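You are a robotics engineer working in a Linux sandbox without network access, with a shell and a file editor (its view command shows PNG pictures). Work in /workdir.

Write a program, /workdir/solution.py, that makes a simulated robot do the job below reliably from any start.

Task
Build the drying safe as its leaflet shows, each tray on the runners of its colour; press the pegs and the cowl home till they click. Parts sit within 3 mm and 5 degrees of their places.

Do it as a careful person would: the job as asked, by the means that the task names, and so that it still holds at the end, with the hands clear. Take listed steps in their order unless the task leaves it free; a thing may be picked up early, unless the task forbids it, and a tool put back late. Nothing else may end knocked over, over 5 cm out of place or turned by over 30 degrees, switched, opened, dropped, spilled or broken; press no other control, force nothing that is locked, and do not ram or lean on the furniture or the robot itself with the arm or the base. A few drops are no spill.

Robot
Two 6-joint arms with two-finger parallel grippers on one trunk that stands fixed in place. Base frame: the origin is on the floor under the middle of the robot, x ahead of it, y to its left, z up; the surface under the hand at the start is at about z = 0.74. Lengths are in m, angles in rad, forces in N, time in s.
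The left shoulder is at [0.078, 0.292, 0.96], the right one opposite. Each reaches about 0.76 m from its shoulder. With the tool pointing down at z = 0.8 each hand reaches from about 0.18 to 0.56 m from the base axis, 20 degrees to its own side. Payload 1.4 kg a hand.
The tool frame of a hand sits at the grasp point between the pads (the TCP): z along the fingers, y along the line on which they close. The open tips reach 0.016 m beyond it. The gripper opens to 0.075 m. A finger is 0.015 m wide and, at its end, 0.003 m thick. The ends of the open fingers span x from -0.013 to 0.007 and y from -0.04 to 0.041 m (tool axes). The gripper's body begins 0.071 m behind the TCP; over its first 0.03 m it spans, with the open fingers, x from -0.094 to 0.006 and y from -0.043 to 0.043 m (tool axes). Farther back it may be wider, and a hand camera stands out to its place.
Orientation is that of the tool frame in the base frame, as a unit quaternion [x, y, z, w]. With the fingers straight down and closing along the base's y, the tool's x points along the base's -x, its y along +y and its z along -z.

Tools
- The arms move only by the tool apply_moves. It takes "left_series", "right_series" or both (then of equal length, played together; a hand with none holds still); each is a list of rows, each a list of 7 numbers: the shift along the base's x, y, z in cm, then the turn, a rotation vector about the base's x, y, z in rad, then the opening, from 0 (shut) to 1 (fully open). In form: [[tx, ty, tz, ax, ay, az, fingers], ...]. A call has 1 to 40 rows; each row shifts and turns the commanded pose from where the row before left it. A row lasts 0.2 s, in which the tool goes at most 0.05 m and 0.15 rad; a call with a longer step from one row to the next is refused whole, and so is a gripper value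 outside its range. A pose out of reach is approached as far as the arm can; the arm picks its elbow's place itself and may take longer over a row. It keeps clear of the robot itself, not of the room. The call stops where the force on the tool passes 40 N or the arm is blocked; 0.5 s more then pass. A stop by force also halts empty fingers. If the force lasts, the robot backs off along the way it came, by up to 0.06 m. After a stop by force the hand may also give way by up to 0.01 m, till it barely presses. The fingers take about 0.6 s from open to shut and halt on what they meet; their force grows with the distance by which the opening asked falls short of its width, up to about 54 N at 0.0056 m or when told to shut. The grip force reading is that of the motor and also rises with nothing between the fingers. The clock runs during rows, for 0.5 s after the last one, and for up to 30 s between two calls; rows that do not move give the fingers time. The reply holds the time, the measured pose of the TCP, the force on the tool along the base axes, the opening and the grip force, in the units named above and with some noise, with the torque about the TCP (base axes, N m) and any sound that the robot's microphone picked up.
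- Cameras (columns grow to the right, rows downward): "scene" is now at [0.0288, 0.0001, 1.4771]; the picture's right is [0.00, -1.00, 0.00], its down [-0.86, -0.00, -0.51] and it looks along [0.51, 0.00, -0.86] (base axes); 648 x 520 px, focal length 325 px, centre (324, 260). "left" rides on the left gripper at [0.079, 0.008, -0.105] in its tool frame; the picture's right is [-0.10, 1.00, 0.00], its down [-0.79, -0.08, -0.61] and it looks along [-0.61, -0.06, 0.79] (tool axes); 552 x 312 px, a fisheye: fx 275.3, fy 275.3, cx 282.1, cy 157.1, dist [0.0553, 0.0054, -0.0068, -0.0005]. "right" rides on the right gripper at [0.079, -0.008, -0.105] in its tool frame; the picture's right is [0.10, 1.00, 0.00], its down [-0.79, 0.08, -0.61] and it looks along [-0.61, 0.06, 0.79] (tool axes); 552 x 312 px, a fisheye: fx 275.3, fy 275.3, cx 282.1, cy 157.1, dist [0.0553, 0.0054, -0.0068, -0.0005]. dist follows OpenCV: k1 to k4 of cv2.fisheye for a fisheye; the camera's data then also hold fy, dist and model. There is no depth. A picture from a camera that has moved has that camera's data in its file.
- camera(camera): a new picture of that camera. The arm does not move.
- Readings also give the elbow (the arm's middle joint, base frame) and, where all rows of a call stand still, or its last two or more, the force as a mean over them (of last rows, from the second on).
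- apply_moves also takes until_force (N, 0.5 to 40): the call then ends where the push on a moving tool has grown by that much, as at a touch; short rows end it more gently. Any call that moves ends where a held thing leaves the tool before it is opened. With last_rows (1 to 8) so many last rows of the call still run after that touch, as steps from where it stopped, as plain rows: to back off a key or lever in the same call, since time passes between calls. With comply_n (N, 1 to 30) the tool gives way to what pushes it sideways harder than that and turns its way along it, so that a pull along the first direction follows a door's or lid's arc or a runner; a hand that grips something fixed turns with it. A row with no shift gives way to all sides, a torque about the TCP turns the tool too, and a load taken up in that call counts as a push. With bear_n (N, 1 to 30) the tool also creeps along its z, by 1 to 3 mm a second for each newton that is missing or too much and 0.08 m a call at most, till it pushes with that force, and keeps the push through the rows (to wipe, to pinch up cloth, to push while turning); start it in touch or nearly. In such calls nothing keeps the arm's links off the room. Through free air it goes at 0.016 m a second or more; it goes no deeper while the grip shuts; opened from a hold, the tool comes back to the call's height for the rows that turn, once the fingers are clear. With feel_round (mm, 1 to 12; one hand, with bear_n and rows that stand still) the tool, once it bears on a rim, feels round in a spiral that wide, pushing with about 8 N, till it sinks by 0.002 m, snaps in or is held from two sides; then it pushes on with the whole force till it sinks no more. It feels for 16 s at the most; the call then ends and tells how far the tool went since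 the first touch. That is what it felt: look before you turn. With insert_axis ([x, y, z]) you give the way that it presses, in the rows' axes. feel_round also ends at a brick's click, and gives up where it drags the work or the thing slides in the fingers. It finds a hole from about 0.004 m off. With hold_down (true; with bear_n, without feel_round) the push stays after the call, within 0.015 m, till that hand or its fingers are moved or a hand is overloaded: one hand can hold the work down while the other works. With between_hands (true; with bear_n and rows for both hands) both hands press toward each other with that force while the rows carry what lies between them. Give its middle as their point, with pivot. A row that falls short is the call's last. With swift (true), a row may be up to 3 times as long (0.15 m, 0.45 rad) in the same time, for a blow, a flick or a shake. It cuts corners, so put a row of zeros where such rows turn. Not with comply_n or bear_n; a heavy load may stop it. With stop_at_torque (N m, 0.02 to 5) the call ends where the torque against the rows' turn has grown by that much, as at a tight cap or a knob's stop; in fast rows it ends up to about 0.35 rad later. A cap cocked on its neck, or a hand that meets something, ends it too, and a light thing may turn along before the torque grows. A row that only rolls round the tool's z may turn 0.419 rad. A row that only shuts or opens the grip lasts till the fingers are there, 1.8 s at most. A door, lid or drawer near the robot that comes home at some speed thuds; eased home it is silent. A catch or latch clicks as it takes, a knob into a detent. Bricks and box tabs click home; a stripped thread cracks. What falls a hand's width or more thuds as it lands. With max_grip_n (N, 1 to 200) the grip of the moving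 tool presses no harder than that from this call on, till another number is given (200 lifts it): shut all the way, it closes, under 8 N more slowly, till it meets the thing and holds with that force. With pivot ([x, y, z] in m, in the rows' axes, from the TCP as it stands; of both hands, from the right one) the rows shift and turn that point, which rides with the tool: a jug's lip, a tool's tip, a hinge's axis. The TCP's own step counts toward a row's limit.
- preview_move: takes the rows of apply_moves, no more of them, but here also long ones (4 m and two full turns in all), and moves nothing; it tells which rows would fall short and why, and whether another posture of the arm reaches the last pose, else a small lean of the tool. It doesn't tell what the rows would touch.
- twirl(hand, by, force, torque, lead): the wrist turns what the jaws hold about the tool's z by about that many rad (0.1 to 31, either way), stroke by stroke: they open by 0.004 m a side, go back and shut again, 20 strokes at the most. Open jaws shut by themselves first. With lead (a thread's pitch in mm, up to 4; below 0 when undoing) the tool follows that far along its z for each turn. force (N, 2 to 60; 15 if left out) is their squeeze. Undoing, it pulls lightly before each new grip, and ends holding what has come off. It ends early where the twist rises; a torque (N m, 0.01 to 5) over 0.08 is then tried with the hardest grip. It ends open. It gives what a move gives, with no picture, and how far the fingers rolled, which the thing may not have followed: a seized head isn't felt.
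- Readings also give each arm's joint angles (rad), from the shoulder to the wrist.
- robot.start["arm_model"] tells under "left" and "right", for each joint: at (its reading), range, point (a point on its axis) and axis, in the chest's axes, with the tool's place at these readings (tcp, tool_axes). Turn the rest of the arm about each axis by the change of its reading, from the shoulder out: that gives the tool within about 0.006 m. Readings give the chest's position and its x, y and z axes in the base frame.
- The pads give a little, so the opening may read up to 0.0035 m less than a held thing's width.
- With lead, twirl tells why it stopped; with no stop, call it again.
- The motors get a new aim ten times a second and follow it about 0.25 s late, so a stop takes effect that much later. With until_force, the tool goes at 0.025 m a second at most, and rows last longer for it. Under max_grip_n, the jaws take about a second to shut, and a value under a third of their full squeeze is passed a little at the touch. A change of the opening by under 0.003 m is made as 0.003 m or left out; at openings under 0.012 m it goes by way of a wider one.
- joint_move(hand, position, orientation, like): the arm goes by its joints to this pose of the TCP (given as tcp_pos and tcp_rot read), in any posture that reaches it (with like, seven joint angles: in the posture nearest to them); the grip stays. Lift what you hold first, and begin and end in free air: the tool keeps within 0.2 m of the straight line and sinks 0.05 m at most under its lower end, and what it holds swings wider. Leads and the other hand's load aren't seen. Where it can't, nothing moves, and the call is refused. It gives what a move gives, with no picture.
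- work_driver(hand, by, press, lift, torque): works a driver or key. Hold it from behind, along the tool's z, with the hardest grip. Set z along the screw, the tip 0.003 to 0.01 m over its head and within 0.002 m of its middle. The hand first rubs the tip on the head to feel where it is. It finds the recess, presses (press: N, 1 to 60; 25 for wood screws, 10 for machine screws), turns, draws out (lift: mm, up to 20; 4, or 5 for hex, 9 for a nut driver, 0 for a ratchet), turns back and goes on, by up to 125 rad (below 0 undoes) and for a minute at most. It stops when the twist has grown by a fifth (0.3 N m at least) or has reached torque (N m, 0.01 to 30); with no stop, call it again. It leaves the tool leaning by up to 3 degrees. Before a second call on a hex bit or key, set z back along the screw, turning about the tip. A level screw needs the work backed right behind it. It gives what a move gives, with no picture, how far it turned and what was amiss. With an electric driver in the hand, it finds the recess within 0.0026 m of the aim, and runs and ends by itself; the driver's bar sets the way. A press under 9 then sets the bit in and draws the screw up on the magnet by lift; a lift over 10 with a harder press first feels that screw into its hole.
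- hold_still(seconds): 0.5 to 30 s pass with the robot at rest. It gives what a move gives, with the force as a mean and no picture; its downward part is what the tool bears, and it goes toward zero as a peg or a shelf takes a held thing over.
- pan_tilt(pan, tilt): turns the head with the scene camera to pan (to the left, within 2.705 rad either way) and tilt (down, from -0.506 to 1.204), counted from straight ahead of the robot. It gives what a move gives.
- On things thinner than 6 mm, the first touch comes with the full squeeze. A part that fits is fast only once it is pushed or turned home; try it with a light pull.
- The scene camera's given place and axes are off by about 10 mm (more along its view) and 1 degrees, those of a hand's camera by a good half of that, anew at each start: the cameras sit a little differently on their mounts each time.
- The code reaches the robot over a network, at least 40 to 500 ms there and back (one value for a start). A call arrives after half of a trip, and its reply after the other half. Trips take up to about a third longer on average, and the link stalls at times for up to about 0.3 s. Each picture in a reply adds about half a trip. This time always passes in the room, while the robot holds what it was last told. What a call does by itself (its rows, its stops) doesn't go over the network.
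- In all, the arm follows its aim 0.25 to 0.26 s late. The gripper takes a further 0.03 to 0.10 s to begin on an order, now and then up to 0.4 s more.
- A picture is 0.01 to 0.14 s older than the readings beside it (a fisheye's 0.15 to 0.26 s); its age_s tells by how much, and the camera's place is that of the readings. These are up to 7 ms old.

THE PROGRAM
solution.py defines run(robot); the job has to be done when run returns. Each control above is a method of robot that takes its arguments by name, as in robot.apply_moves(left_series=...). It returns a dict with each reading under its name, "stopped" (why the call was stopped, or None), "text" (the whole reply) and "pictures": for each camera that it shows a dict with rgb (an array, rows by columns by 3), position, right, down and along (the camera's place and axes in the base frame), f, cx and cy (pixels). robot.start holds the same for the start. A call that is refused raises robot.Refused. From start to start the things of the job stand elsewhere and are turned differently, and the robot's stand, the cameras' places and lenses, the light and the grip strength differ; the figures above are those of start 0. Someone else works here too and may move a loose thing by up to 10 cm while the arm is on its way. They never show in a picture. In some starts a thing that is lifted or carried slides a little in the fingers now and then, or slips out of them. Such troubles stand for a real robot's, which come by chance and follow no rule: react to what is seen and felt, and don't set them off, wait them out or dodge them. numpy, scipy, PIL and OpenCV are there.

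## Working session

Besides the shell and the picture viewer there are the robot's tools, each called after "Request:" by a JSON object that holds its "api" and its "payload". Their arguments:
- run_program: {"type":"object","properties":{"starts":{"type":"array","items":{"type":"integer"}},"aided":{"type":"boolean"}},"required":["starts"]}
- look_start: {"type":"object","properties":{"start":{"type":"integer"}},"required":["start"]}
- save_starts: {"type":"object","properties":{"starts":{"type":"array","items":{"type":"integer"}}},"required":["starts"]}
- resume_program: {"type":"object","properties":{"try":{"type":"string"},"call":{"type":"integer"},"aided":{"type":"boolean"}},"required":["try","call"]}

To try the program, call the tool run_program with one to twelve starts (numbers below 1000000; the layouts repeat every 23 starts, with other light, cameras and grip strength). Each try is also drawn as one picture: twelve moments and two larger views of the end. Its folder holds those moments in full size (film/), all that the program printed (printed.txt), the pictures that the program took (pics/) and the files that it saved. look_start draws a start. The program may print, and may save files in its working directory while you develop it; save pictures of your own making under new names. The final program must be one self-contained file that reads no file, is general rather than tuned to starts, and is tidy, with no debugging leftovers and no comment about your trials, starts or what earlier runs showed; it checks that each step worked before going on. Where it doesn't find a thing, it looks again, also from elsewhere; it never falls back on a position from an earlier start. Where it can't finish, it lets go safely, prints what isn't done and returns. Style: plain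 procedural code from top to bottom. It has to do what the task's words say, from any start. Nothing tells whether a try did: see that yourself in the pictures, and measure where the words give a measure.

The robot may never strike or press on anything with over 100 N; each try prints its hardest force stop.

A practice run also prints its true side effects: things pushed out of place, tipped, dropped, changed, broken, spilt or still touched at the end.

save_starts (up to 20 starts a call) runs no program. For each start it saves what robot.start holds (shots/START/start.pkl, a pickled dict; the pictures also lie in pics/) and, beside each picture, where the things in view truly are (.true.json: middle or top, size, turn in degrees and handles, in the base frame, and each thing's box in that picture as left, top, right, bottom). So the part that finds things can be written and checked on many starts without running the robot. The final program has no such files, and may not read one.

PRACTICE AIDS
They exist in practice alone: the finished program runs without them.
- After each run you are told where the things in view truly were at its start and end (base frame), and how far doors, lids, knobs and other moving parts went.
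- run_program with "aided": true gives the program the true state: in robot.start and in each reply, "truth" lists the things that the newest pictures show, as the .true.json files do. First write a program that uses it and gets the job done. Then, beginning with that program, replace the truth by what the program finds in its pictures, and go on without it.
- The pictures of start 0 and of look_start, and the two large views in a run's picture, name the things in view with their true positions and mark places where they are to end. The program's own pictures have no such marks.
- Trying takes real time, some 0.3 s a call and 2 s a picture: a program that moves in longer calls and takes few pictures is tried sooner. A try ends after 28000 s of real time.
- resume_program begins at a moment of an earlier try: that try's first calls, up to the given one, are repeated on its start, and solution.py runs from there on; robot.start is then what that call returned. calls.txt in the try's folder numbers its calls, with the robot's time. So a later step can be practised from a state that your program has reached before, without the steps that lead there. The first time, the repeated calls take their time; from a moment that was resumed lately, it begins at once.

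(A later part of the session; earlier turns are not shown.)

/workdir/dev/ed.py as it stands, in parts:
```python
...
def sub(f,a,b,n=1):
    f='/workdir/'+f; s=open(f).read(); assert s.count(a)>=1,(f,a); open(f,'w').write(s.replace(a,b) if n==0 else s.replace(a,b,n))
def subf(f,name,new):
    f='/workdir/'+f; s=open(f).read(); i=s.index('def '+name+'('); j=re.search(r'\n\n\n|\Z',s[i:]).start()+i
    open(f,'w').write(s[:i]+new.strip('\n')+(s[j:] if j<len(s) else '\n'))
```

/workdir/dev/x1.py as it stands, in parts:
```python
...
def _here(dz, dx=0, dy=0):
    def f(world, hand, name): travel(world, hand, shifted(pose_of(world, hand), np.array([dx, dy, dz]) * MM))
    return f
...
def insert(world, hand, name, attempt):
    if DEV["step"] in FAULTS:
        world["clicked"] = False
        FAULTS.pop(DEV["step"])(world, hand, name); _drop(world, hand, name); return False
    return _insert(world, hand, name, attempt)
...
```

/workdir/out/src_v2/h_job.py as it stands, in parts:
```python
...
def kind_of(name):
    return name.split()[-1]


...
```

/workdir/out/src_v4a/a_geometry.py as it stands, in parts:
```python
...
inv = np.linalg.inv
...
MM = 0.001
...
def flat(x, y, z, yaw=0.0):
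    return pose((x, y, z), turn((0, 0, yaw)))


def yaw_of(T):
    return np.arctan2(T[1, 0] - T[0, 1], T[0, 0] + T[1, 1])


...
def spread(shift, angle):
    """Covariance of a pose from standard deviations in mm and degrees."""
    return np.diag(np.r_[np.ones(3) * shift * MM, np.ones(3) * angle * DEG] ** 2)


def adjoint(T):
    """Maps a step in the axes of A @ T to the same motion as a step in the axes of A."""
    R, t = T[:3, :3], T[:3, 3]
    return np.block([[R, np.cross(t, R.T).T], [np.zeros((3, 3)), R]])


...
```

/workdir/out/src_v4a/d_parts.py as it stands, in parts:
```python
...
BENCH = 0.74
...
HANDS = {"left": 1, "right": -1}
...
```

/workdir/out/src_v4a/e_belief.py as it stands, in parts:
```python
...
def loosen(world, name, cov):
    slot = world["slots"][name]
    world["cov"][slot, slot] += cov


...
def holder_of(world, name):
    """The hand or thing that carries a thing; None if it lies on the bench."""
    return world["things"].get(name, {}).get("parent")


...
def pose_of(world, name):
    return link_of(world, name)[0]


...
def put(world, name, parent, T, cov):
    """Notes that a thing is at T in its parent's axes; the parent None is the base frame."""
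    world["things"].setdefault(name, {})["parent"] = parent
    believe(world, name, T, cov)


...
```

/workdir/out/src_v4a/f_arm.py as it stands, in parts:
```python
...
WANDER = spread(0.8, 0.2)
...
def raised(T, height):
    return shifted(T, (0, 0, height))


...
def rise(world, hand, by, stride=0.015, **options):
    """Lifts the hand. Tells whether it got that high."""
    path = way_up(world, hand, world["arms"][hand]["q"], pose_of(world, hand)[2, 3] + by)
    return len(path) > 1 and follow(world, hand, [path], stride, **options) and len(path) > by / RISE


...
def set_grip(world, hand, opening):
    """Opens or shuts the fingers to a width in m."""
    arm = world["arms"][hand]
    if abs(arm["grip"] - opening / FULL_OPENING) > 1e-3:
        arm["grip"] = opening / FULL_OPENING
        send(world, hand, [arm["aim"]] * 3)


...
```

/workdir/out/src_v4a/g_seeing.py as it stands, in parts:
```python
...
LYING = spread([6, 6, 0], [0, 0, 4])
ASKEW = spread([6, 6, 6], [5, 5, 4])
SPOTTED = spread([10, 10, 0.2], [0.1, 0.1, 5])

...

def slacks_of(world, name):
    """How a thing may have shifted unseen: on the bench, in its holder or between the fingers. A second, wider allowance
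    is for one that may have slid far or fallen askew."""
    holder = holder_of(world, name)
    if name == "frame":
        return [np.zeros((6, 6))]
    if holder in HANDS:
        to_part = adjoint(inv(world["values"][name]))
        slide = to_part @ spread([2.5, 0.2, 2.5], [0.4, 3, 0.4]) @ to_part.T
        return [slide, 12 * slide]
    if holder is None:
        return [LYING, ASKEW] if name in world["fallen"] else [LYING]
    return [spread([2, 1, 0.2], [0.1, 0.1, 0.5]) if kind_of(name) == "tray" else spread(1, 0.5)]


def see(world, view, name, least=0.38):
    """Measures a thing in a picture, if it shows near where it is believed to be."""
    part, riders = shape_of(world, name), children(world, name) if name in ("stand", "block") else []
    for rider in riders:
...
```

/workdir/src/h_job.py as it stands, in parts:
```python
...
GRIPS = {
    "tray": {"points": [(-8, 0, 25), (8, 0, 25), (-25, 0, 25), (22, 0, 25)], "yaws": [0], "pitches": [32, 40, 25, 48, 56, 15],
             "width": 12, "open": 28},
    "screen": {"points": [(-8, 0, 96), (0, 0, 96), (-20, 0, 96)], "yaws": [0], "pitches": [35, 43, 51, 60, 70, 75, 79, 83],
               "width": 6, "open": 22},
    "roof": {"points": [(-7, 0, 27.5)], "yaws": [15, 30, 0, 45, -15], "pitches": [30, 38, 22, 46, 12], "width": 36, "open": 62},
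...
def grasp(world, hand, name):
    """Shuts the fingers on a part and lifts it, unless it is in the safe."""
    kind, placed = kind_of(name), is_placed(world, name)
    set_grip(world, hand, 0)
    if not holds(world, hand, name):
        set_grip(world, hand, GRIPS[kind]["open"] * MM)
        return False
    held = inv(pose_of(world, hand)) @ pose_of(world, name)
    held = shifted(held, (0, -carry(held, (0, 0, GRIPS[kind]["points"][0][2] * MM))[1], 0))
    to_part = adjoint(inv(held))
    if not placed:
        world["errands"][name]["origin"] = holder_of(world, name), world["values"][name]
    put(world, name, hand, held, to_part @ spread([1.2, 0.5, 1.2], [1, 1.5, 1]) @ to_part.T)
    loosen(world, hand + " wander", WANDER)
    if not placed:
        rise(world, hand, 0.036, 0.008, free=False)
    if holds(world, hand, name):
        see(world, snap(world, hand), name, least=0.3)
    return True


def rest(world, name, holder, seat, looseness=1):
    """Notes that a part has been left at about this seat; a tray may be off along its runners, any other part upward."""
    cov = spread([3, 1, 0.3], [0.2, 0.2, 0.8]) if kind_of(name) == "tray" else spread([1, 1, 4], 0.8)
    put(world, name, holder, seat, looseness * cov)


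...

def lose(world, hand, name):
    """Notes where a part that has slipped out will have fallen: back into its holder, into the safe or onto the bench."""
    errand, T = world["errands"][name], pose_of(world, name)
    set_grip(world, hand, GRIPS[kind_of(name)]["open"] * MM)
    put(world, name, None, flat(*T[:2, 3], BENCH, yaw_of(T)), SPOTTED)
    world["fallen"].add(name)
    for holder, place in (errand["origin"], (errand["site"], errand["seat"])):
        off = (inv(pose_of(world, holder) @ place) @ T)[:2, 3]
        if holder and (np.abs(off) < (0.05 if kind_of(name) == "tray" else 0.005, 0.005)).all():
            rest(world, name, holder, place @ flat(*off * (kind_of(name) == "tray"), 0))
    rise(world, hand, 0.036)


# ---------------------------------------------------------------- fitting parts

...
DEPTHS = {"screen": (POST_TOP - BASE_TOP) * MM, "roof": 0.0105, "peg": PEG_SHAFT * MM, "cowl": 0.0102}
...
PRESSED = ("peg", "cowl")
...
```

Request:
{"api": "run_program", "payload": {"starts": [2,3,5,6,7], "aided": true}}

```text
start 2: the program ran to its end; ended at 594 s after 340 calls; force stops 0; side effects: none; picture: runs/028_start2/film.png
truly, at the start (base frame, m): mesh screen middle [0.53, -0.216, 0.799], turned 16.0 degrees; mesh screen middle [0.54, -0.251, 0.799], turned 16.0 degrees; mesh screen middle [0.55, -0.285, 0.799], turned 16.0 degrees; mesh screen middle [0.56, -0.32, 0.799], turned 16.0 degrees; root drying tray middle [0.518, 0.147, 0.751], turned -93.0 degrees; leaf drying tray middle [0.326, 0.3, 0.751], turned -94.0 degrees; flower drying tray middle [0.349, 0.096, 0.751], turned -97.0 degrees; safe roof middle [0.377, -0.258, 0.757], turned -90.0 degrees; roof peg middle [0.495, 0.352, 0.76], turned -122.0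 degrees; roof peg middle [0.47, 0.311, 0.76], turned -122.0 degrees; vent cowl middle [0.689, 0.18, 0.755], turned -64.0 degrees; peg block middle [0.482, 0.331, 0.751], turned -122.0 degrees; top board middle [0.537, -0.62, 0.76], turned 0.0 degrees; screen stand middle [0.545, -0.268, 0.758], turned -74.0 degrees; corrugated card middle [0.537, -0.706, 0.756], turned 0.0 degrees
truly, at the end (base frame, m): mesh screen middle [0.527, 0.016, 0.803], turned 0.0 degrees; mesh screen middle [0.527, -0.116, 0.804], turned 0.0 degrees; mesh screen middle [0.461, -0.05, 0.803], turned 90.0 degrees; root drying tray middle [0.528, -0.05, 0.775], turned -90.0 degrees; leaf drying tray middle [0.528, -0.05, 0.805], turned -90.0 degrees; flower drying tray middle [0.528, -0.051, 0.835], turned -90.0 degrees; safe roof middle [0.527, -0.05, 0.871], turned -90.0 degrees; roof peg middle [0.495, 0.351, 0.76], turned -122.0 degrees; roof peg middle [0.595, 0.015, 0.875], turned -134.0 degrees; vent cowl middle [0.689, 0.18, 0.755], turned -64.0 degrees; peg block middle [0.482, 0.331, 0.751], turned -122.0 degrees; hopper lid middle [0.412, 0.515, 0.749], turned -90.0 degrees; spacer ring middle [0.512, 0.505, 0.744], turned -90.0 degrees; mill crank middle [0.347, 0.613, 0.753], turned -82.0 degrees; screen stand middle [0.546, -0.268, 0.758], turned -74.0 degrees; ring burr middle [0.462, 0.595, 0.748], turned -90.0 degrees
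Not done: ['back peg', 'front peg', 'cowl']

start 3: the program ran to its end; ended at 317 s after 183 calls; force stops 0; side effects: none; picture: runs/028_start3/film.png
truly, at the start (base frame, m): mesh screen middle [0.561, -0.213, 0.799], turned -8.0 degrees; mesh screen middle [0.555, -0.249, 0.799], turned -8.0 degrees; mesh screen middle [0.55, -0.284, 0.799], turned -8.0 degrees; mesh screen middle [0.545, -0.32, 0.799], turned -8.0 degrees; root drying tray middle [0.551, 0.146, 0.751], turned -115.0 degrees; leaf drying tray middle [0.346, 0.312, 0.751], turned -96.0 degrees; flower drying tray middle [0.336, 0.067, 0.751], turned -84.0 degrees; safe roof middle [0.37, -0.238, 0.757], turned -96.0 degrees; roof peg middle [0.465, 0.326, 0.76], turned -89.0 degrees; roof peg middle [0.466, 0.278, 0.76], turned -89.0 degrees; vent cowl middle [0.695, 0.27, 0.755], turned -71.0 degrees; peg block middle [0.465, 0.302, 0.751], turned -89.0 degrees; top board middle [0.537, -0.62, 0.76], turned 0.0 degrees; screen stand middle [0.553, -0.266, 0.758], turned -98.0 degrees; hopper lid middle [0.412, 0.515, 0.749], turned -90.0 degrees; corrugated card middle [0.537, -0.706, 0.756], turned 0.0 degrees
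truly, at the end (base frame, m): mesh screen middle [0.528, -0.038, 0.851], turned -1.0 degrees; mesh screen middle [0.555, -0.249, 0.799], turned -8.0 degrees; mesh screen middle [0.55, -0.284, 0.799], turned -8.0 degrees; mesh screen middle [0.545, -0.32, 0.799], turned -8.0 degrees; root drying tray middle [0.528, -0.051, 0.775], turned -90.0 degrees; leaf drying tray middle [0.528, -0.051, 0.805], turned -90.0 degrees; flower drying tray middle [0.528, -0.05, 0.835], turned -90.0 degrees; safe roof middle [0.37, -0.238, 0.757], turned -96.0 degrees; roof peg middle [0.465, 0.326, 0.76], turned -89.0 degrees; roof peg middle [0.466, 0.278, 0.76], turned -89.0 degrees; vent cowl middle [0.695, 0.27, 0.755], turned -71.0 degrees; peg block middle [0.465, 0.302, 0.751], turned -89.0 degrees; hopper lid middle [0.412, 0.515, 0.749], turned -90.0 degrees; mill crank middle [0.347, 0.613, 0.753], turned -82.0 degrees; spacer ring middle [0.512, 0.505, 0.744], turned -90.0 degrees; screen stand middle [0.553, -0.266, 0.758], turned -98.0 degrees
Not done: ['left screen', 'right screen', 'back screen', 'front screen', 'roof', 'back peg', 'front peg', 'cowl']

start 5: the program ran to its end; ended at 544 s after 347 calls; force stops 0; side effects: none; picture: runs/028_start5/film.png
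truly, at the start (base frame, m): mesh screen middle [0.54, -0.192, 0.799], turned 2.0 degrees; mesh screen middle [0.542, -0.228, 0.799], turned 2.0 degrees; mesh screen middle [0.543, -0.264, 0.799], turned 2.0 degrees; mesh screen middle [0.544, -0.3, 0.799], turned 2.0 degrees; root drying tray middle [0.537, 0.136, 0.751], turned -96.0 degrees; leaf drying tray middle [0.379, 0.266, 0.751], turned -96.0 degrees; flower drying tray middle [0.346, 0.066, 0.751], turned -83.0 degrees; safe roof middle [0.364, -0.276, 0.757], turned -105.0 degrees; roof peg middle [0.493, 0.341, 0.76], turned -93.0 degrees; roof peg middle [0.491, 0.293, 0.76], turned -93.0 degrees; vent cowl middle [0.652, 0.263, 0.755], turned -104.0 degrees; hopper lid middle [0.412, 0.515, 0.749], turned -90.0 degrees; mill crank middle [0.347, 0.613, 0.753], turned -82.0 degrees; ring burr middle [0.462, 0.595, 0.748], turned -90.0 degrees; spacer ring middle [0.512, 0.505, 0.744], turned -90.0 degrees; peg block middle [0.492, 0.317, 0.751], turned -93.0 degrees
truly, at the end (base frame, m): mesh screen middle [0.528, 0.016, 0.803], turned 0.0 degrees; mesh screen middle [0.593, -0.05, 0.804], turned 90.0 degrees; mesh screen middle [0.527, -0.116, 0.803], turned 0.0 degrees; mesh screen middle [0.516, -0.388, 0.743], turned 2.0 degrees; root drying tray middle [0.528, -0.051, 0.775], turned -90.0 degrees; leaf drying tray middle [0.528, -0.049, 0.805], turned -90.0 degrees; flower drying tray middle [0.528, -0.051, 0.835], turned -90.0 degrees; safe roof middle [0.364, -0.276, 0.757], turned -105.0 degrees; roof peg middle [0.493, 0.341, 0.76], turned -93.0 degrees; roof peg middle [0.491, 0.293, 0.76], turned -93.0 degrees; vent cowl middle [0.652, 0.263, 0.755], turned -104.0 degrees; hopper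 lid middle [0.412, 0.515, 0.749], turned -90.0 degrees; peg block middle [0.492, 0.317, 0.751], turned -93.0 degrees; spacer ring middle [0.512, 0.505, 0.744], turned -90.0 degrees; mill crank middle [0.347, 0.613, 0.753], turned -82.0 degrees; screen stand middle [0.542, -0.246, 0.758], turned -88.0 degrees
Not done: ['front screen', 'roof', 'back peg', 'front peg', 'cowl']

start 6: the program ran to its end; ended at 794 s after 442 calls; force stops 0; side effects: none; picture: runs/028_start6/film.png
truly, at the start (base frame, m): mesh screen middle [0.542, -0.272, 0.799], turned 13.0 degrees; mesh screen middle [0.55, -0.307, 0.799], turned 13.0 degrees; mesh screen middle [0.558, -0.342, 0.799], turned 13.0 degrees; mesh screen middle [0.566, -0.378, 0.799], turned 13.0 degrees; root drying tray middle [0.546, 0.155, 0.751], turned -82.0 degrees; leaf drying tray middle [0.373, 0.33, 0.751], turned -103.0 degrees; flower drying tray middle [0.35, 0.158, 0.751], turned -74.0 degrees; safe roof middle [0.382, -0.237, 0.757], turned -90.0 degrees; roof peg middle [0.504, 0.312, 0.76], turned -93.0 degrees; roof peg middle [0.502, 0.264, 0.76], turned -93.0 degrees; vent cowl middle [0.62, 0.282, 0.755], turned -65.0 degrees; hopper lid middle [0.412, 0.515, 0.749], turned -90.0 degrees; mill crank middle [0.347, 0.613, 0.753], turned -82.0 degrees; ring burr middle [0.462, 0.595, 0.748], turned -90.0 degrees; spacer ring middle [0.512, 0.505, 0.744], turned -90.0 degrees; screen stand middle [0.554, -0.325, 0.758], turned -77.0 degrees
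truly, at the end (base frame, m): mesh screen middle [0.526, -0.116, 0.803], turned 0.0 degrees; mesh screen middle [0.461, -0.051, 0.803], turned 90.0 degrees; root drying tray middle [0.528, -0.05, 0.775], turned -90.0 degrees; leaf drying tray middle [0.528, -0.05, 0.805], turned -90.0 degrees; flower drying tray middle [0.528, -0.05, 0.835], turned -90.0 degrees; safe roof middle [0.527, -0.05, 0.871], turned -90.0 degrees; roof peg middle [0.464, -0.121, 0.874], turned -122.0 degrees; roof peg middle [0.595, 0.017, 0.86], turned -104.0 degrees; vent cowl middle [0.62, 0.282, 0.755], turned -65.0 degrees; hopper lid middle [0.412, 0.515, 0.749], turned -90.0 degrees; peg block middle [0.503, 0.287, 0.751], turned -93.0 degrees; screen stand middle [0.554, -0.324, 0.758], turned -78.0 degrees; mill crank middle [0.347, 0.613, 0.753], turned -82.0 degrees; spacer ring middle [0.512, 0.505, 0.744], turned -90.0 degrees; ring burr middle [0.462, 0.595, 0.748], turned -90.0 degrees; burr spindle middle [0.572, 0.585, 0.794], turned -90.0 degrees
Not done: ['front peg', 'cowl']

start 7: the program ran to its end; ended at 812 s after 434 calls; force stops 0; side effects: none; picture: runs/028_start7/film.png
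truly, at the start (base frame, m): mesh screen middle [0.573, -0.27, 0.799], turned -25.0 degrees; mesh screen middle [0.558, -0.303, 0.799], turned -25.0 degrees; mesh screen middle [0.543, -0.335, 0.799], turned -25.0 degrees; mesh screen middle [0.528, -0.368, 0.799], turned -25.0 degrees; root drying tray middle [0.544, 0.128, 0.751], turned -103.0 degrees; leaf drying tray middle [0.363, 0.335, 0.751], turned -91.0 degrees; flower drying tray middle [0.388, 0.191, 0.751], turned -86.0 degrees; safe roof middle [0.369, -0.264, 0.757], turned -94.0 degrees; roof peg middle [0.513, 0.295, 0.76], turned -100.0 degrees; roof peg middle [0.504, 0.248, 0.76], turned -100.0 degrees; vent cowl middle [0.639, 0.266, 0.755], turned -66.0 degrees; hopper lid middle [0.412, 0.515, 0.749], turned -90.0 degrees; mill crank middle [0.347, 0.613, 0.753], turned -82.0 degrees; ring burr middle [0.462, 0.595, 0.748], turned -90.0 degrees; spacer ring middle [0.512, 0.505, 0.744], turned -90.0 degrees; screen stand middle [0.55, -0.319, 0.758], turned -115.0 degrees
truly, at the end (base frame, m): mesh screen middle [0.526, -0.116, 0.804], turned 0.0 degrees; mesh screen middle [0.461, -0.051, 0.803], turned 90.0 degrees; root drying tray middle [0.528, -0.049, 0.775], turned -90.0 degrees; leaf drying tray middle [0.528, -0.051, 0.805], turned -90.0 degrees; flower drying tray middle [0.528, -0.049, 0.835], turned -90.0 degrees; safe roof middle [0.528, -0.051, 0.871], turned -90.0 degrees; roof peg middle [0.46, -0.118, 0.86], turned -129.0 degrees; roof peg middle [0.595, 0.017, 0.86], turned -111.0 degrees; vent cowl middle [0.528, -0.051, 0.893], turned -85.0 degrees; hopper lid middle [0.412, 0.515, 0.749], turned -90.0 degrees; peg block middle [0.509, 0.272, 0.751], turned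 -101.0 degrees; screen stand middle [0.55, -0.319, 0.758], turned -115.0 degrees; spacer ring middle [0.512, 0.505, 0.744], turned -90.0 degrees; mill crank middle [0.347, 0.613, 0.753], turned -82.0 degrees; ring burr middle [0.462, 0.595, 0.748], turned -90.0 degrees; burr spindle middle [0.572, 0.585, 0.794], turned -90.0 degrees
Not done: []
```

```bash
cd /workdir && for s in 2 6; do echo == $s; grep -n -A45 "FAULT drop.*peg" runs/028_start$s/log.txt | cut -c1-170 | grep -v "set_grip" | head -48; done; grep -A6 "FAULT" runs/028_start7/log.txt | cut -c1-170
```

```text
== 2
608:[321|561]  FAULT drop 1. peg [596.2  14.9 880.4]
610-[323|563]  lose left 1. peg
612-[324|565]    move l  [585.   9. 965.] by [-0.1  0.6 36. ] err [ 0.1  2.3  1.5 -0.1  0.   0.1] F [-2.9  0.5 -1.1] op34.4
613-[324|565]  is_seated left 1. peg
614-[324|565]  =is_seated False
615-[324|565]  plan left 1. peg (array([-9. ,  0. , 38.5]), 'pitch', 42, 'yaw', 0)
616-[324|565]  take left 1. peg
618-[325|568]    move l  [586.  13. 935.] by [  0.6   1.3 -31.5] err [ 0.4 -0.3 -2.7  0.1  0.1 -0.2] F [ 2.9 -2.5 -0.3] op34.4
619-[326|568]    see l roof OK q0.59 chi5 [ 0.8  1.2  1.1 -0.3 -0.1  0.4] sd [0.2 0.4 0.3 0.1 0.1 0.2]
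620-[326|568]    see l 1. peg NO q0.29 chi16 [ 1.7  0.5  5.   3.4 -4.3  0. ] sd [ 2.3  0.6  1.5  1.   1.6 22.5]
621-[326|568]    =observe False 1. peg [ 67.5  67.5 -12.2   0.    0.  -27.7] sd [1.0, 1.0, 4.0, 0.8, 0.8, 0.8]
622-[327|570]    move l  [586.  13. 969.] by [-0.1  0.6 36. ] err [ 0.2 -0.1  1.3 -0.1 -0.4 -0. ] F [-1.5  0.4 -0.7] op34.4
623-[327|570]  =take False
624-[327|570]  plan left 1. peg (array([-9. ,  0. , 38.5]), 'pitch', 42, 'yaw', 0)
625-[327|570]  take left 1. peg
627-[328|572]    move l  [586.  14. 936.] by [ -0.3   1.3 -33.9] err [-0.1 -0.6 -4.   0.2  0.2 -0. ] F [ 2.4 -0.9  0.1] op34.4
628-[329|572]    see l roof OK q0.62 chi1 [ 0.1  0.3  0.   0.  -0.   0.2] sd [0.2 0.4 0.3 0.1 0.1 0.2]
629-[329|572]    see l 1. peg NO q0.33 chi26 [ 0.7 -5.1 -3.6  0.4  2.8  0. ] sd [ 3.7  0.6  1.9  1.1  2.1 21. ]
630-[329|572]    =observe False 1. peg [ 67.5  67.5 -12.2  -0.    0.  -27.9] sd [1.0, 1.0, 4.0, 0.8, 0.8, 0.8]
631-[330|575]    move l  [586.  14. 968.] by [-0.1  0.6 36. ] err [-0.3  0.3  1.4 -0.2 -0.2 -0. ] F [-1.1  0.6 -0.9] op34.4
632-[330|575]  =take False
633-[330|575]  plan left 1. peg (array([-9. ,  0. , 38.5]), 'pitch', 42, 'yaw', 0)
634-[330|575]  take left 1. peg
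636-[331|577]    move l  [586.  14. 936.] by [  0.3  -0.2 -33.5] err [-1.4 -0.5 -0.3  0.1  0.1 -0.1] F [ 1.4 -1.1  0.9] op34.4
637-[332|577]    see l roof OK q0.56 chi8 [-0.3 -0.3  0.4 -0.5  0.  -0.5] sd [0.2 0.4 0.3 0.1 0.1 0.2]
638-[332|577]    see l 1. peg NO q0.28 chi6 [ 0.9 -0.5  3.6  2.4  0.2  0. ] sd [ 2.2  0.6  1.6  0.9  1.7 22.5]
639-[332|577]    =observe False 1. peg [ 67.5  67.5 -12.2  -0.   -0.  -28. ] sd [1.0, 1.0, 4.0, 0.8, 0.8, 0.8]
640-[333|579]    move l  [584.  14. 972.] by [-0.1  0.6 36. ] err [ 0.3  0.4  3.6 -0.4 -0.6  0. ] F [-2.4  0.4 -1.1] op34.4
641-[333|579]  =take False
642-[333|579]  plan left 1. peg (array([-9. ,  0. , 38.5]), 'pitch', 42, 'yaw', 0)
643-[333|579]  take left 1. peg
645-[334|582]    move l  [586.  14. 936.] by [  1.2  -0.9 -39.4] err [-0.3 -0.1 -2.   0.2  0.2  0. ] F [ 0.4 -0.7 -0.3] op34.4
646-[335|582]    see l roof OK q0.58 chi2 [ 0.2  0.4 -0.6  0.1  0.   0.2] sd [0.2 0.4 0.3 0.1 0.1 0.2]
647-[335|582]    see l 1. peg NO q0.21 chi10 [ 2.1  3.3  0.6  1.3 -0.3  0. ] sd [ 2.3  0.6  1.8  1.1  1.8 22.6]
648-[335|582]    =observe False 1. peg [ 67.5  67.5 -12.2  -0.    0.  -27.8] sd [1.0, 1.0, 4.0, 0.8, 0.8, 0.8]
649-[336|584]    move l  [585.  14. 970.] by [-0.1  0.6 36. ] err [ 0.2 -0.2  0.6 -0.2 -0.2  0. ] F [-1.4  0.8  0.2] op34.4
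650-[336|584]  =take False
651-[336|584]  plan left 1. peg (array([-9. ,  0. , 38.5]), 'pitch', 42, 'yaw', 0)
652-[336|584]  take left 1. peg
== 6
780:[411|742]  FAULT drop 2. peg [ 463.7 -123.2  883. ]
782-[413|745]  lose left 2. peg
784-[414|747]    move l  [ 458. -113.  959.] by [ 0.1  0.6 36. ] err [ 0.3  0.3 -3.   0.  -0.   0. ] F [-0.4  1.3 -0.5] op34.5
785-[414|747]  is_seated left 2. peg
786-[414|747]  =is_seated False
787-[414|747]  plan right 2. peg None
788-[414|747]  plan left 2. peg (array([-9. ,  0. , 38.5]), 'pitch', 42, 'yaw', 0)
789-[414|747]  take left 2. peg
791-[415|750]    move l  [ 459. -113.  926.] by [  0.6   0.3 -29.7] err [-0.6 -1.7  2.4  0.  -0.4 -0. ] F [ 1.8 -2.4  0.5] op34.5
792-[416|750]    see l roof OK q0.58 chi6 [ 1.9  1.5 -0.1  0.1 -0.   0.1] sd [0.5 0.2 0.3 0.1 0.1 0.3]
793-[416|750]    see l 2. peg OK q0.36 chi16 [ 6.3 -3.7 -2.6  0.1 -0.4  0. ] sd [ 3.3  0.5  1.6  1.   2.5 21.1]
794-[416|750]    =observe True 2. peg [-69.2 -70.2 -11.9   0.8   0.1 -46. ] sd [0.93, 0.39, 0.73, 0.58, 0.74, 0.8]
795-[417|753]    move l  [ 458. -115.  904.] by [  0.1  -0.5 -24.8] err [-1.3 -0.4 -0.1  0.   0.3 -0.1] F [0.1 0.8 0.2] op34.5
796-[418|753]    see l roof OK q0.62 chi15 [-0.8 -1.5 -0.3  0.1  0.  -0.1] sd [0.5 0.2 0.2 0.1 0.1 0.3]
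797-[418|753]    see l 2. peg NO q0.32 chi21 [-2.9 -2.3  1.6 -2.7  1.4  0. ] sd [ 3.   0.5  1.2  1.   1.9 22.4]
798-[418|753]    =observe False 2. peg [-69.2 -70.1 -11.8   0.8   0.1 -46. ] sd [0.93, 0.38, 0.73, 0.58, 0.74, 0.8]
799-[419|756]    move l  [ 457. -115.  939.] by [ 0.1  0.6 36. ] err [ 1.4  1.1 -0.2 -0.  -0.   0.2] F [-0.1  1.  -0.1] op34.5
800-[419|756]  =take False
801-[419|756]  plan right 2. peg None
802-[419|756]  plan left 2. peg (array([-9. ,  0. , 38.5]), 'pitch', 42, 'yaw', 0)
803-[419|756]  take left 2. peg
805-[420|758]    move l  [ 457. -116.  926.] by [ -0.9  -2.2 -13. ] err [ 1.1 -1.1  3.  -0.2 -0.2 -0.1] F [-0.3 -0.2  0.8] op34.5
806-[421|758]    see l roof OK q0.58 chi1 [-0.4 -0.2 -0.4  0.1  0.   0.1] sd [0.5 0.2 0.3 0.1 0.1 0.2]
807-[421|758]    see l 2. peg OK q0.36 chi12 [-1.2 -0.3  0.5  0.8 -1.9  0. ] sd [ 2.5  0.5  1.6  1.   1.7 22.5]
808-[421|758]    =observe True 2. peg [-69.6 -69.8 -11.9   0.9  -0.5 -46.3] sd [0.86, 0.31, 0.64, 0.5, 0.67, 0.79]
809-[422|760]    move l  [ 456. -116.  903.] by [ -2.8   1.  -26.4] err [ 0.   0.2 -0.1  0.1  0.1 -0.1] F [ 0.6 -0.4  0.5] op34.5
810-[423|760]    see l roof OK q0.59 chi0 [ 0.3 -0.2  0.1  0.   0.  -0. ] sd [0.5 0.2 0.2 0.1 0.1 0.2]
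811-[423|760]    see l 2. peg NO q0.31 chi5 [-1.7 -0.8  0.5 -0.9  2.2  0. ] sd [ 2.8  0.5  1.2  1.   1.9 22.4]
812-[423|760]    =observe False 2. peg [-69.7 -69.8 -11.9   0.9  -0.5 -46.3] sd [0.86, 0.3, 0.63, 0.5, 0.67, 0.79]
813-[424|763]    move l  [ 456. -115.  939.] by [ 0.1  0.6 36. ] err [ 0.5  1.2 -2.3  0.3  0.4  0.1] F [-0.3  0.6 -0.8] op34.5
814-[424|763]  =take False
815-[424|763]  plan right 2. peg None
816-[424|763]  plan left 2. peg (array([-9. ,  0. , 38.5]), 'pitch', 42, 'yaw', 0)
817-[424|763]  take left 2. peg
819-[425|765]    move l  [ 456. -116.  926.] by [ -0.3  -1.5 -10.3] err [ 0.1 -0.7  2.9 -0.2 -0.2 -0. ] F [ 0.2 -1.1  0.5] op34.5
820-[426|765]    see l roof OK q0.56 chi1 [ 0.1 -0.3  0.1  0.  -0.1  0.1] sd [0.5 0.2 0.3 0.1 0.1 0.3]
821-[426|765]    see l 2. peg OK q0.36 chi6 [ 2.7 -0.  -1.8  0.3  2.2  0. ] sd [ 2.6  0.5  1.6  1.   2.  21.7]
822-[426|765]    =observe True 2. peg [-69.4 -70.1 -12.    1.   -0.3 -46.3] sd [0.82, 0.27, 0.58, 0.44, 0.64, 0.79]
823-[427|768]    move l  [ 456. -117.  903.] by [  0.2  -0.4 -25.7] err [-0.4  0.1 -1.5  0.1  0.  -0.1] F [-0.8  0.6 -0.8] op34.5
824-[428|768]    see l roof OK q0.60 chi1 [ 0.4  0.2 -0.3  0.1  0.   0. ] sd [0.5 0.2 0.2 0.1 0.1 0.3]
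825-[428|768]    see l 2. peg NO q0.29 chi0 [ 0.3 -0.1 -0.3  0.1  0.1  0. ] sd [ 2.8  0.5  1.2  1.   2.  22.4]
[320|588]  FAULT drop 1. peg [542.7 249.1 787.2]
[320|588]  set_grip left 0.034
[322|590]  lose left 1. peg
[322|590]    set_grip left 0.034
[323|593]    move l  [544. 248. 860.] by [ 0.1  0.1 36. ] err [ 0.4 -0.6  0.2  0.  -0.1 -0. ] F [0.  0.  0.2] op34.4
[323|593]  find 1. peg
[324|594]    move l  [502. 244. 819.] by [-42.3  -3.  -41.8] err [-1.  -0.3  0.  -0.  -0.   0.2] F [ 0.3 -0.3  0.2] op34.4
```

```bash
cd /workdir && grep -A60 "FAULT" runs/028_start7/log.txt | cut -c1-170 | grep -v "set_grip\|move " | head -40
```

```text
[320|588]  FAULT drop 1. peg [542.7 249.1 787.2]
[322|590]  lose left 1. peg
[323|593]  find 1. peg
[325|594]    see l 1. peg OK q0.59 chi1 [ 1.9 -3.4 -1.5 -0.  -1.1  0. ] sd [ 2.7  0.3  1.7  0.5  2.  23.4]
[325|594]  =find True
[325|594]  plan left 1. peg (array([-9. ,  0. , 38.5]), 'pitch', 42, 'yaw', 0)
[325|594]  take left 1. peg
[327|597]    see l 1. peg OK q0.58 chi11 [-0.   2.5 -0.   0.2 -0.5  0. ] sd [ 2.1  0.2  1.3  0.4  2.  23.5]
[329|600]    see l 1. peg OK q0.58 chi0 [ 0.3  0.2 -0.1 -0.   0.3  0. ] sd [ 2.2  0.2  1.   0.4  1.9 23.2]
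[331|602]    see l 1. peg OK q0.68 chi1 [-0.9 -0.3  0.6 -0.4 -0.3  0. ] sd [ 2.   0.2  0.7  0.5  1.1 22.8]
[332|604]    grasp left 1. peg
[335|608]      see l 1. peg OK q0.70 chi1 [ 0.5  0.3  0.4  0.9 -0.8  0. ] sd [ 1.8  0.2  0.7  0.4  0.8 22.3]
[335|608]    =grasp True
[335|608]  =take True
[335|608]  lower_in
[339|621]    see r roof OK q0.57 chi2 [-0.8  1.  -0.3  0.2  0.1  0.1] sd [0.4 0.3 0.3 0.1 0.1 0.2]
[339|621]    see r 1. peg OK q0.74 chi6 [ 3.   7.2 -0.9  1.  -0.9  0. ] sd [ 3.2  4.9  2.1  2.3  1.4 21.1]
[339|621]    =observe True 1. peg [ 66.   69.7  28.7  -0.   -0.3 -16.9] sd [0.59, 0.81, 0.41, 0.4, 0.54, 1.0]
[340|621]    see l roof OK q0.65 chi3 [-0.5 -0.8  0.5  0.1 -0.  -0. ] sd [0.2 0.3 0.2 0.1 0.1 0.2]
[340|621]    see l 1. peg OK q0.73 chi2 [ 0.6 -0.3 -0.3 -0.6  0.2  0. ] sd [ 1.8  0.2  0.7  0.4  0.7 22.3]
[340|621]    =observe True 1. peg [ 66.8  70.4  28.   -0.4  -0.1 -16.8] sd [0.31, 0.21, 0.19, 0.26, 0.42, 0.98]
[340|621]    align
[344|627]      see r roof OK q0.57 chi1 [ 0.2  0.  -0.2 -0.   0.   0.1] sd [0.4 0.3 0.3 0.1 0.1 0.2]
[344|627]      see r 1. peg OK q0.69 chi1 [ 2.4  3.1 -2.2 -1.8  1.1  0. ] sd [ 3.2  4.7  2.4  2.4  1.6 21.2]
[345|627]      see l roof OK q0.58 chi1 [-0.2  0.   0.3  0.1  0.  -0.1] sd [0.2 0.3 0.2 0.1 0.1 0.2]
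[345|627]      see l 1. peg OK q0.76 chi6 [-0.7 -0.2 -0.1 -0.4  0.9  0. ] sd [ 1.8  0.1  0.7  0.4  0.7 22.3]
[345|627]      =observe True 1. peg [ 67.   68.4   9.    0.1   0.4 -16.9] sd [0.25, 0.18, 0.17, 0.22, 0.33, 0.97]
[347|630]      see r roof OK q0.58 chi0 [ 0.1  0.1 -0.1 -0.   0.   0. ] sd [0.4 0.3 0.3 0.1 0.1 0.1]
[347|630]      see r 1. peg OK q0.73 chi10 [ 3.   5.  -1.1  2.5 -2.   0. ] sd [ 3.1  4.6  2.4  2.   1.3 21.2]
[348|630]      see l roof OK q0.58 chi6 [-0.1 -0.1  0.4  0.1 -0.1  0. ] sd [0.2 0.3 0.2 0.1 0.1 0.2]
[348|630]      see l 1. peg OK q0.72 chi1 [ 0.3 -0.2 -0.2 -0.3  0.1  0. ] sd [ 1.8  0.2  0.7  0.4  0.7 22.4]
[348|630]      =observe True 1. peg [ 67.9  67.7  10.9  -0.1  -0.1 -16.8] sd [0.21, 0.16, 0.14, 0.19, 0.29, 0.97]
[348|630]    =align True [ 0.3  0.3 -0.9 -0.1 -0.1  0. ] 0.5
[349|634]    =advance 1.0 [ 0.1  0.5  0.9  0.2 -0.3  0.1]
[350|634]    see r roof OK q0.57 chi1 [-0.  -0.  -0.1 -0.1  0.   0. ] sd [0.4 0.3 0.3 0.1 0.1 0.2]
[350|634]    see r 1. peg OK q0.79 chi7 [ 8.6 11.8 -3.4  7.4 -5.7  0. ] sd [ 3.7  5.4  2.6  4.6  3.2 19.6]
[351|634]    see l roof OK q0.60 chi3 [ 0.2  0.3 -0.1  0.2 -0.  -0.1] sd [0.2 0.3 0.2 0.1 0.1 0.2]
[351|634]    see l 1. peg OK q0.74 chi1 [-0.7 -0.   0.   0.   0.3  0. ] sd [ 1.9  0.2  0.7  0.5  1.  20.9]
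[351|634]    =observe True 1. peg [ 67.9  67.6   2.9   0.1  -0.4 -16.7] sd [0.2, 0.16, 0.15, 0.18, 0.26, 0.96]
[351|634]  =lower_in True
```

View /workdir/runs/028_start7/film.png

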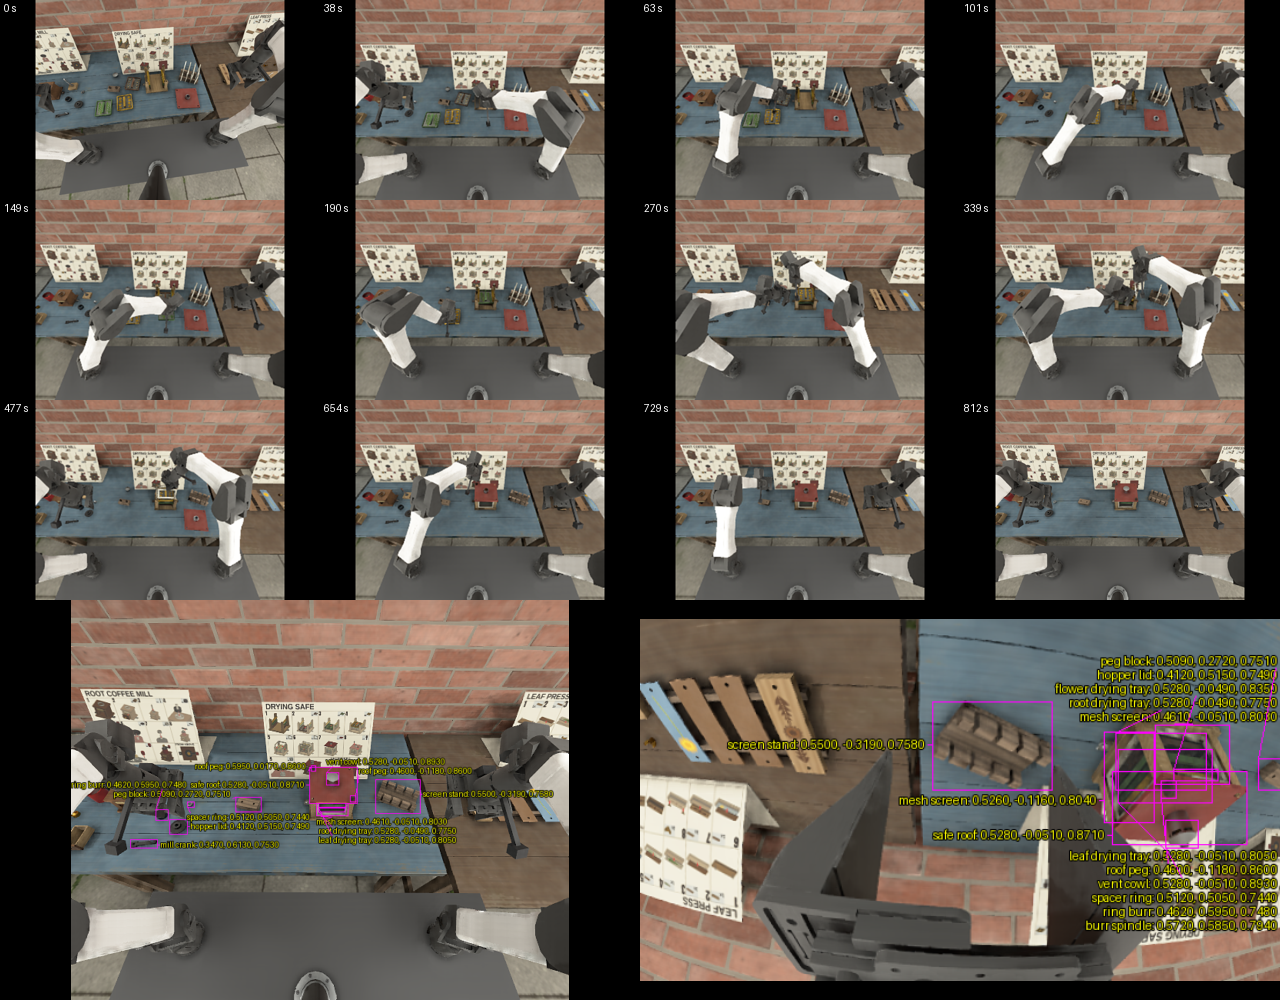

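```bash
cd /workdir && cp -r src out/src_v4b && python - <<'E'
import sys; sys.path.insert(0,'dev')
from ed import sub, subf
subf('src/h_job.py','lose','''def lose(world, hand, name):
    """Notes where a part that has slipped out will have fallen: back into its holder, into the safe or onto the bench."""
    errand, T, kind = world["errands"][name], pose_of(world, name), kind_of(name)
    set_grip(world, hand, GRIPS[kind]["open"] * MM)
    put(world, name, None, flat(*T[:2, 3], BENCH, yaw_of(T)), SPOTTED)
    world["fallen"].add(name)
    # A part that has to be pressed home stays near the rim when it merely drops in.
    landing = raised(errand["seat"], 0.7 * DEPTHS[kind] if kind in PRESSED else 0)
    for holder, place in (errand["origin"], (errand["site"], landing)):
        x, y, z = (inv(pose_of(world, holder) @ place) @ T)[:3, 3]
        if holder and abs(x) < (0.05 if kind == "tray" else 0.006) and abs(y) < 0.006:
            rest(world, name, holder, place @ flat(x, y, 0) if kind == "tray" else raised(place, min(z, 0)))
    rise(world, hand, 0.036)
''')
subf('src/g_seeing.py','slacks_of','''def slacks_of(world, name):
    """How a thing may have shifted unseen: on the bench, in its holder or between the fingers. A second, wider allowance
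    is for one that may have slid far or fallen askew."""
    holder = holder_of(world, name)
    if name == "frame":
        return [np.zeros((6, 6))]
    if holder in HANDS:
        to_part = adjoint(inv(world["values"][name]))
        slide = to_part @ spread([2.5, 0.2, 2.5], [0.4, 3, 0.4]) @ to_part.T
        return [slide, 12 * slide]
    if holder is None:
        slack, askew = LYING, spread(6, [5, 5, 4])
    elif kind_of(name) == "tray":
        slack, askew = spread([2, 1, 0.2], [0.1, 0.1, 0.5]), spread([6, 1, 3], [1, 5, 1])
    else:
        slack, askew = spread(1, 0.5), spread([1.5, 1.5, 3], 10 if kind_of(name) == "peg" else 4)
    return [slack, askew] if name in world["fallen"] else [slack]
''')
sub('src/g_seeing.py','ASKEW = spread([6, 6, 6], [5, 5, 4])\n','')
sub('src/h_job.py','''    loosen(world, hand + " wander", WANDER)
    if not placed:
        rise''','''    loosen(world, hand + " wander", WANDER)
    world["fallen"].discard(name)
    if not placed:
        rise''')
E
grep -n "ASKEW\|fallen" src/*.py; ls runs/028_start2/*.pkl runs/028_start6/*.pkl
cp dev/faults.py dev/x1.py && cat >> dev/x1.py <<'E'
FAULTS = {}
_SETS = {0.2994: {"back peg": _hover, "cowl": _hover},
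         0.2804: {"cowl": _hover, "front peg": _hover},
         0.2495: {"cowl": _here(15, -30, 0), "roof": _here(20, 20, -40)},
         0.2518: {"cowl": _here(15, 10, 0), "front peg": _hover},
         0.2529: {"back peg": _here(0, 0, 0), "right screen": _here(0, 0, 0)}}
_set_up = set_up
def set_up(robot):
    x = robot.start["left_tcp_pos"][0]
    FAULTS.update(_SETS[min(_SETS, key=lambda k: abs(k - x))])
    return _set_up(robot)
E
python dev/build.py dev extra=dev/x1.py
```

```text
src/g_seeing.py:126:    is for one that may have slid far or fallen askew."""
src/g_seeing.py:140:    return [slack, askew] if name in world["fallen"] else [slack]
src/h_job.py:130:    world["fallen"].discard(name)
src/h_job.py:200:    """Notes where a part that has slipped out will have fallen: back into its holder, into the safe or onto the bench."""
src/h_job.py:204:    world["fallen"].add(name)
src/h_job.py:422:             "fallen": set(), "clicked": False}
runs/028_start2/ck_back_peg.pkl
runs/028_start2/ck_back_screen.pkl
runs/028_start2/ck_end.pkl
runs/028_start2/ck_flower_tray.pkl
runs/028_start2/ck_front_screen.pkl
runs/028_start2/ck_leaf_tray.pkl
runs/028_start2/ck_left_screen.pkl
runs/028_start2/ck_right_screen.pkl
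runs/028_start2/ck_roof.pkl
runs/028_start2/ck_root_tray.pkl
runs/028_start2/ck_survey.pkl
runs/028_start2/views.pkl
runs/028_start6/ck_back_peg.pkl
runs/028_start6/ck_back_screen.pkl
runs/028_start6/ck_end.pkl
runs/028_start6/ck_flower_tray.pkl
runs/028_start6/ck_front_peg.pkl
runs/028_start6/ck_front_screen.pkl
runs/028_start6/ck_leaf_tray.pkl
runs/028_start6/ck_left_screen.pkl
runs/028_start6/ck_right_screen.pkl
runs/028_start6/ck_roof.pkl
runs/028_start6/ck_root_tray.pkl
runs/028_start6/ck_survey.pkl
runs/028_start6/views.pkl
```

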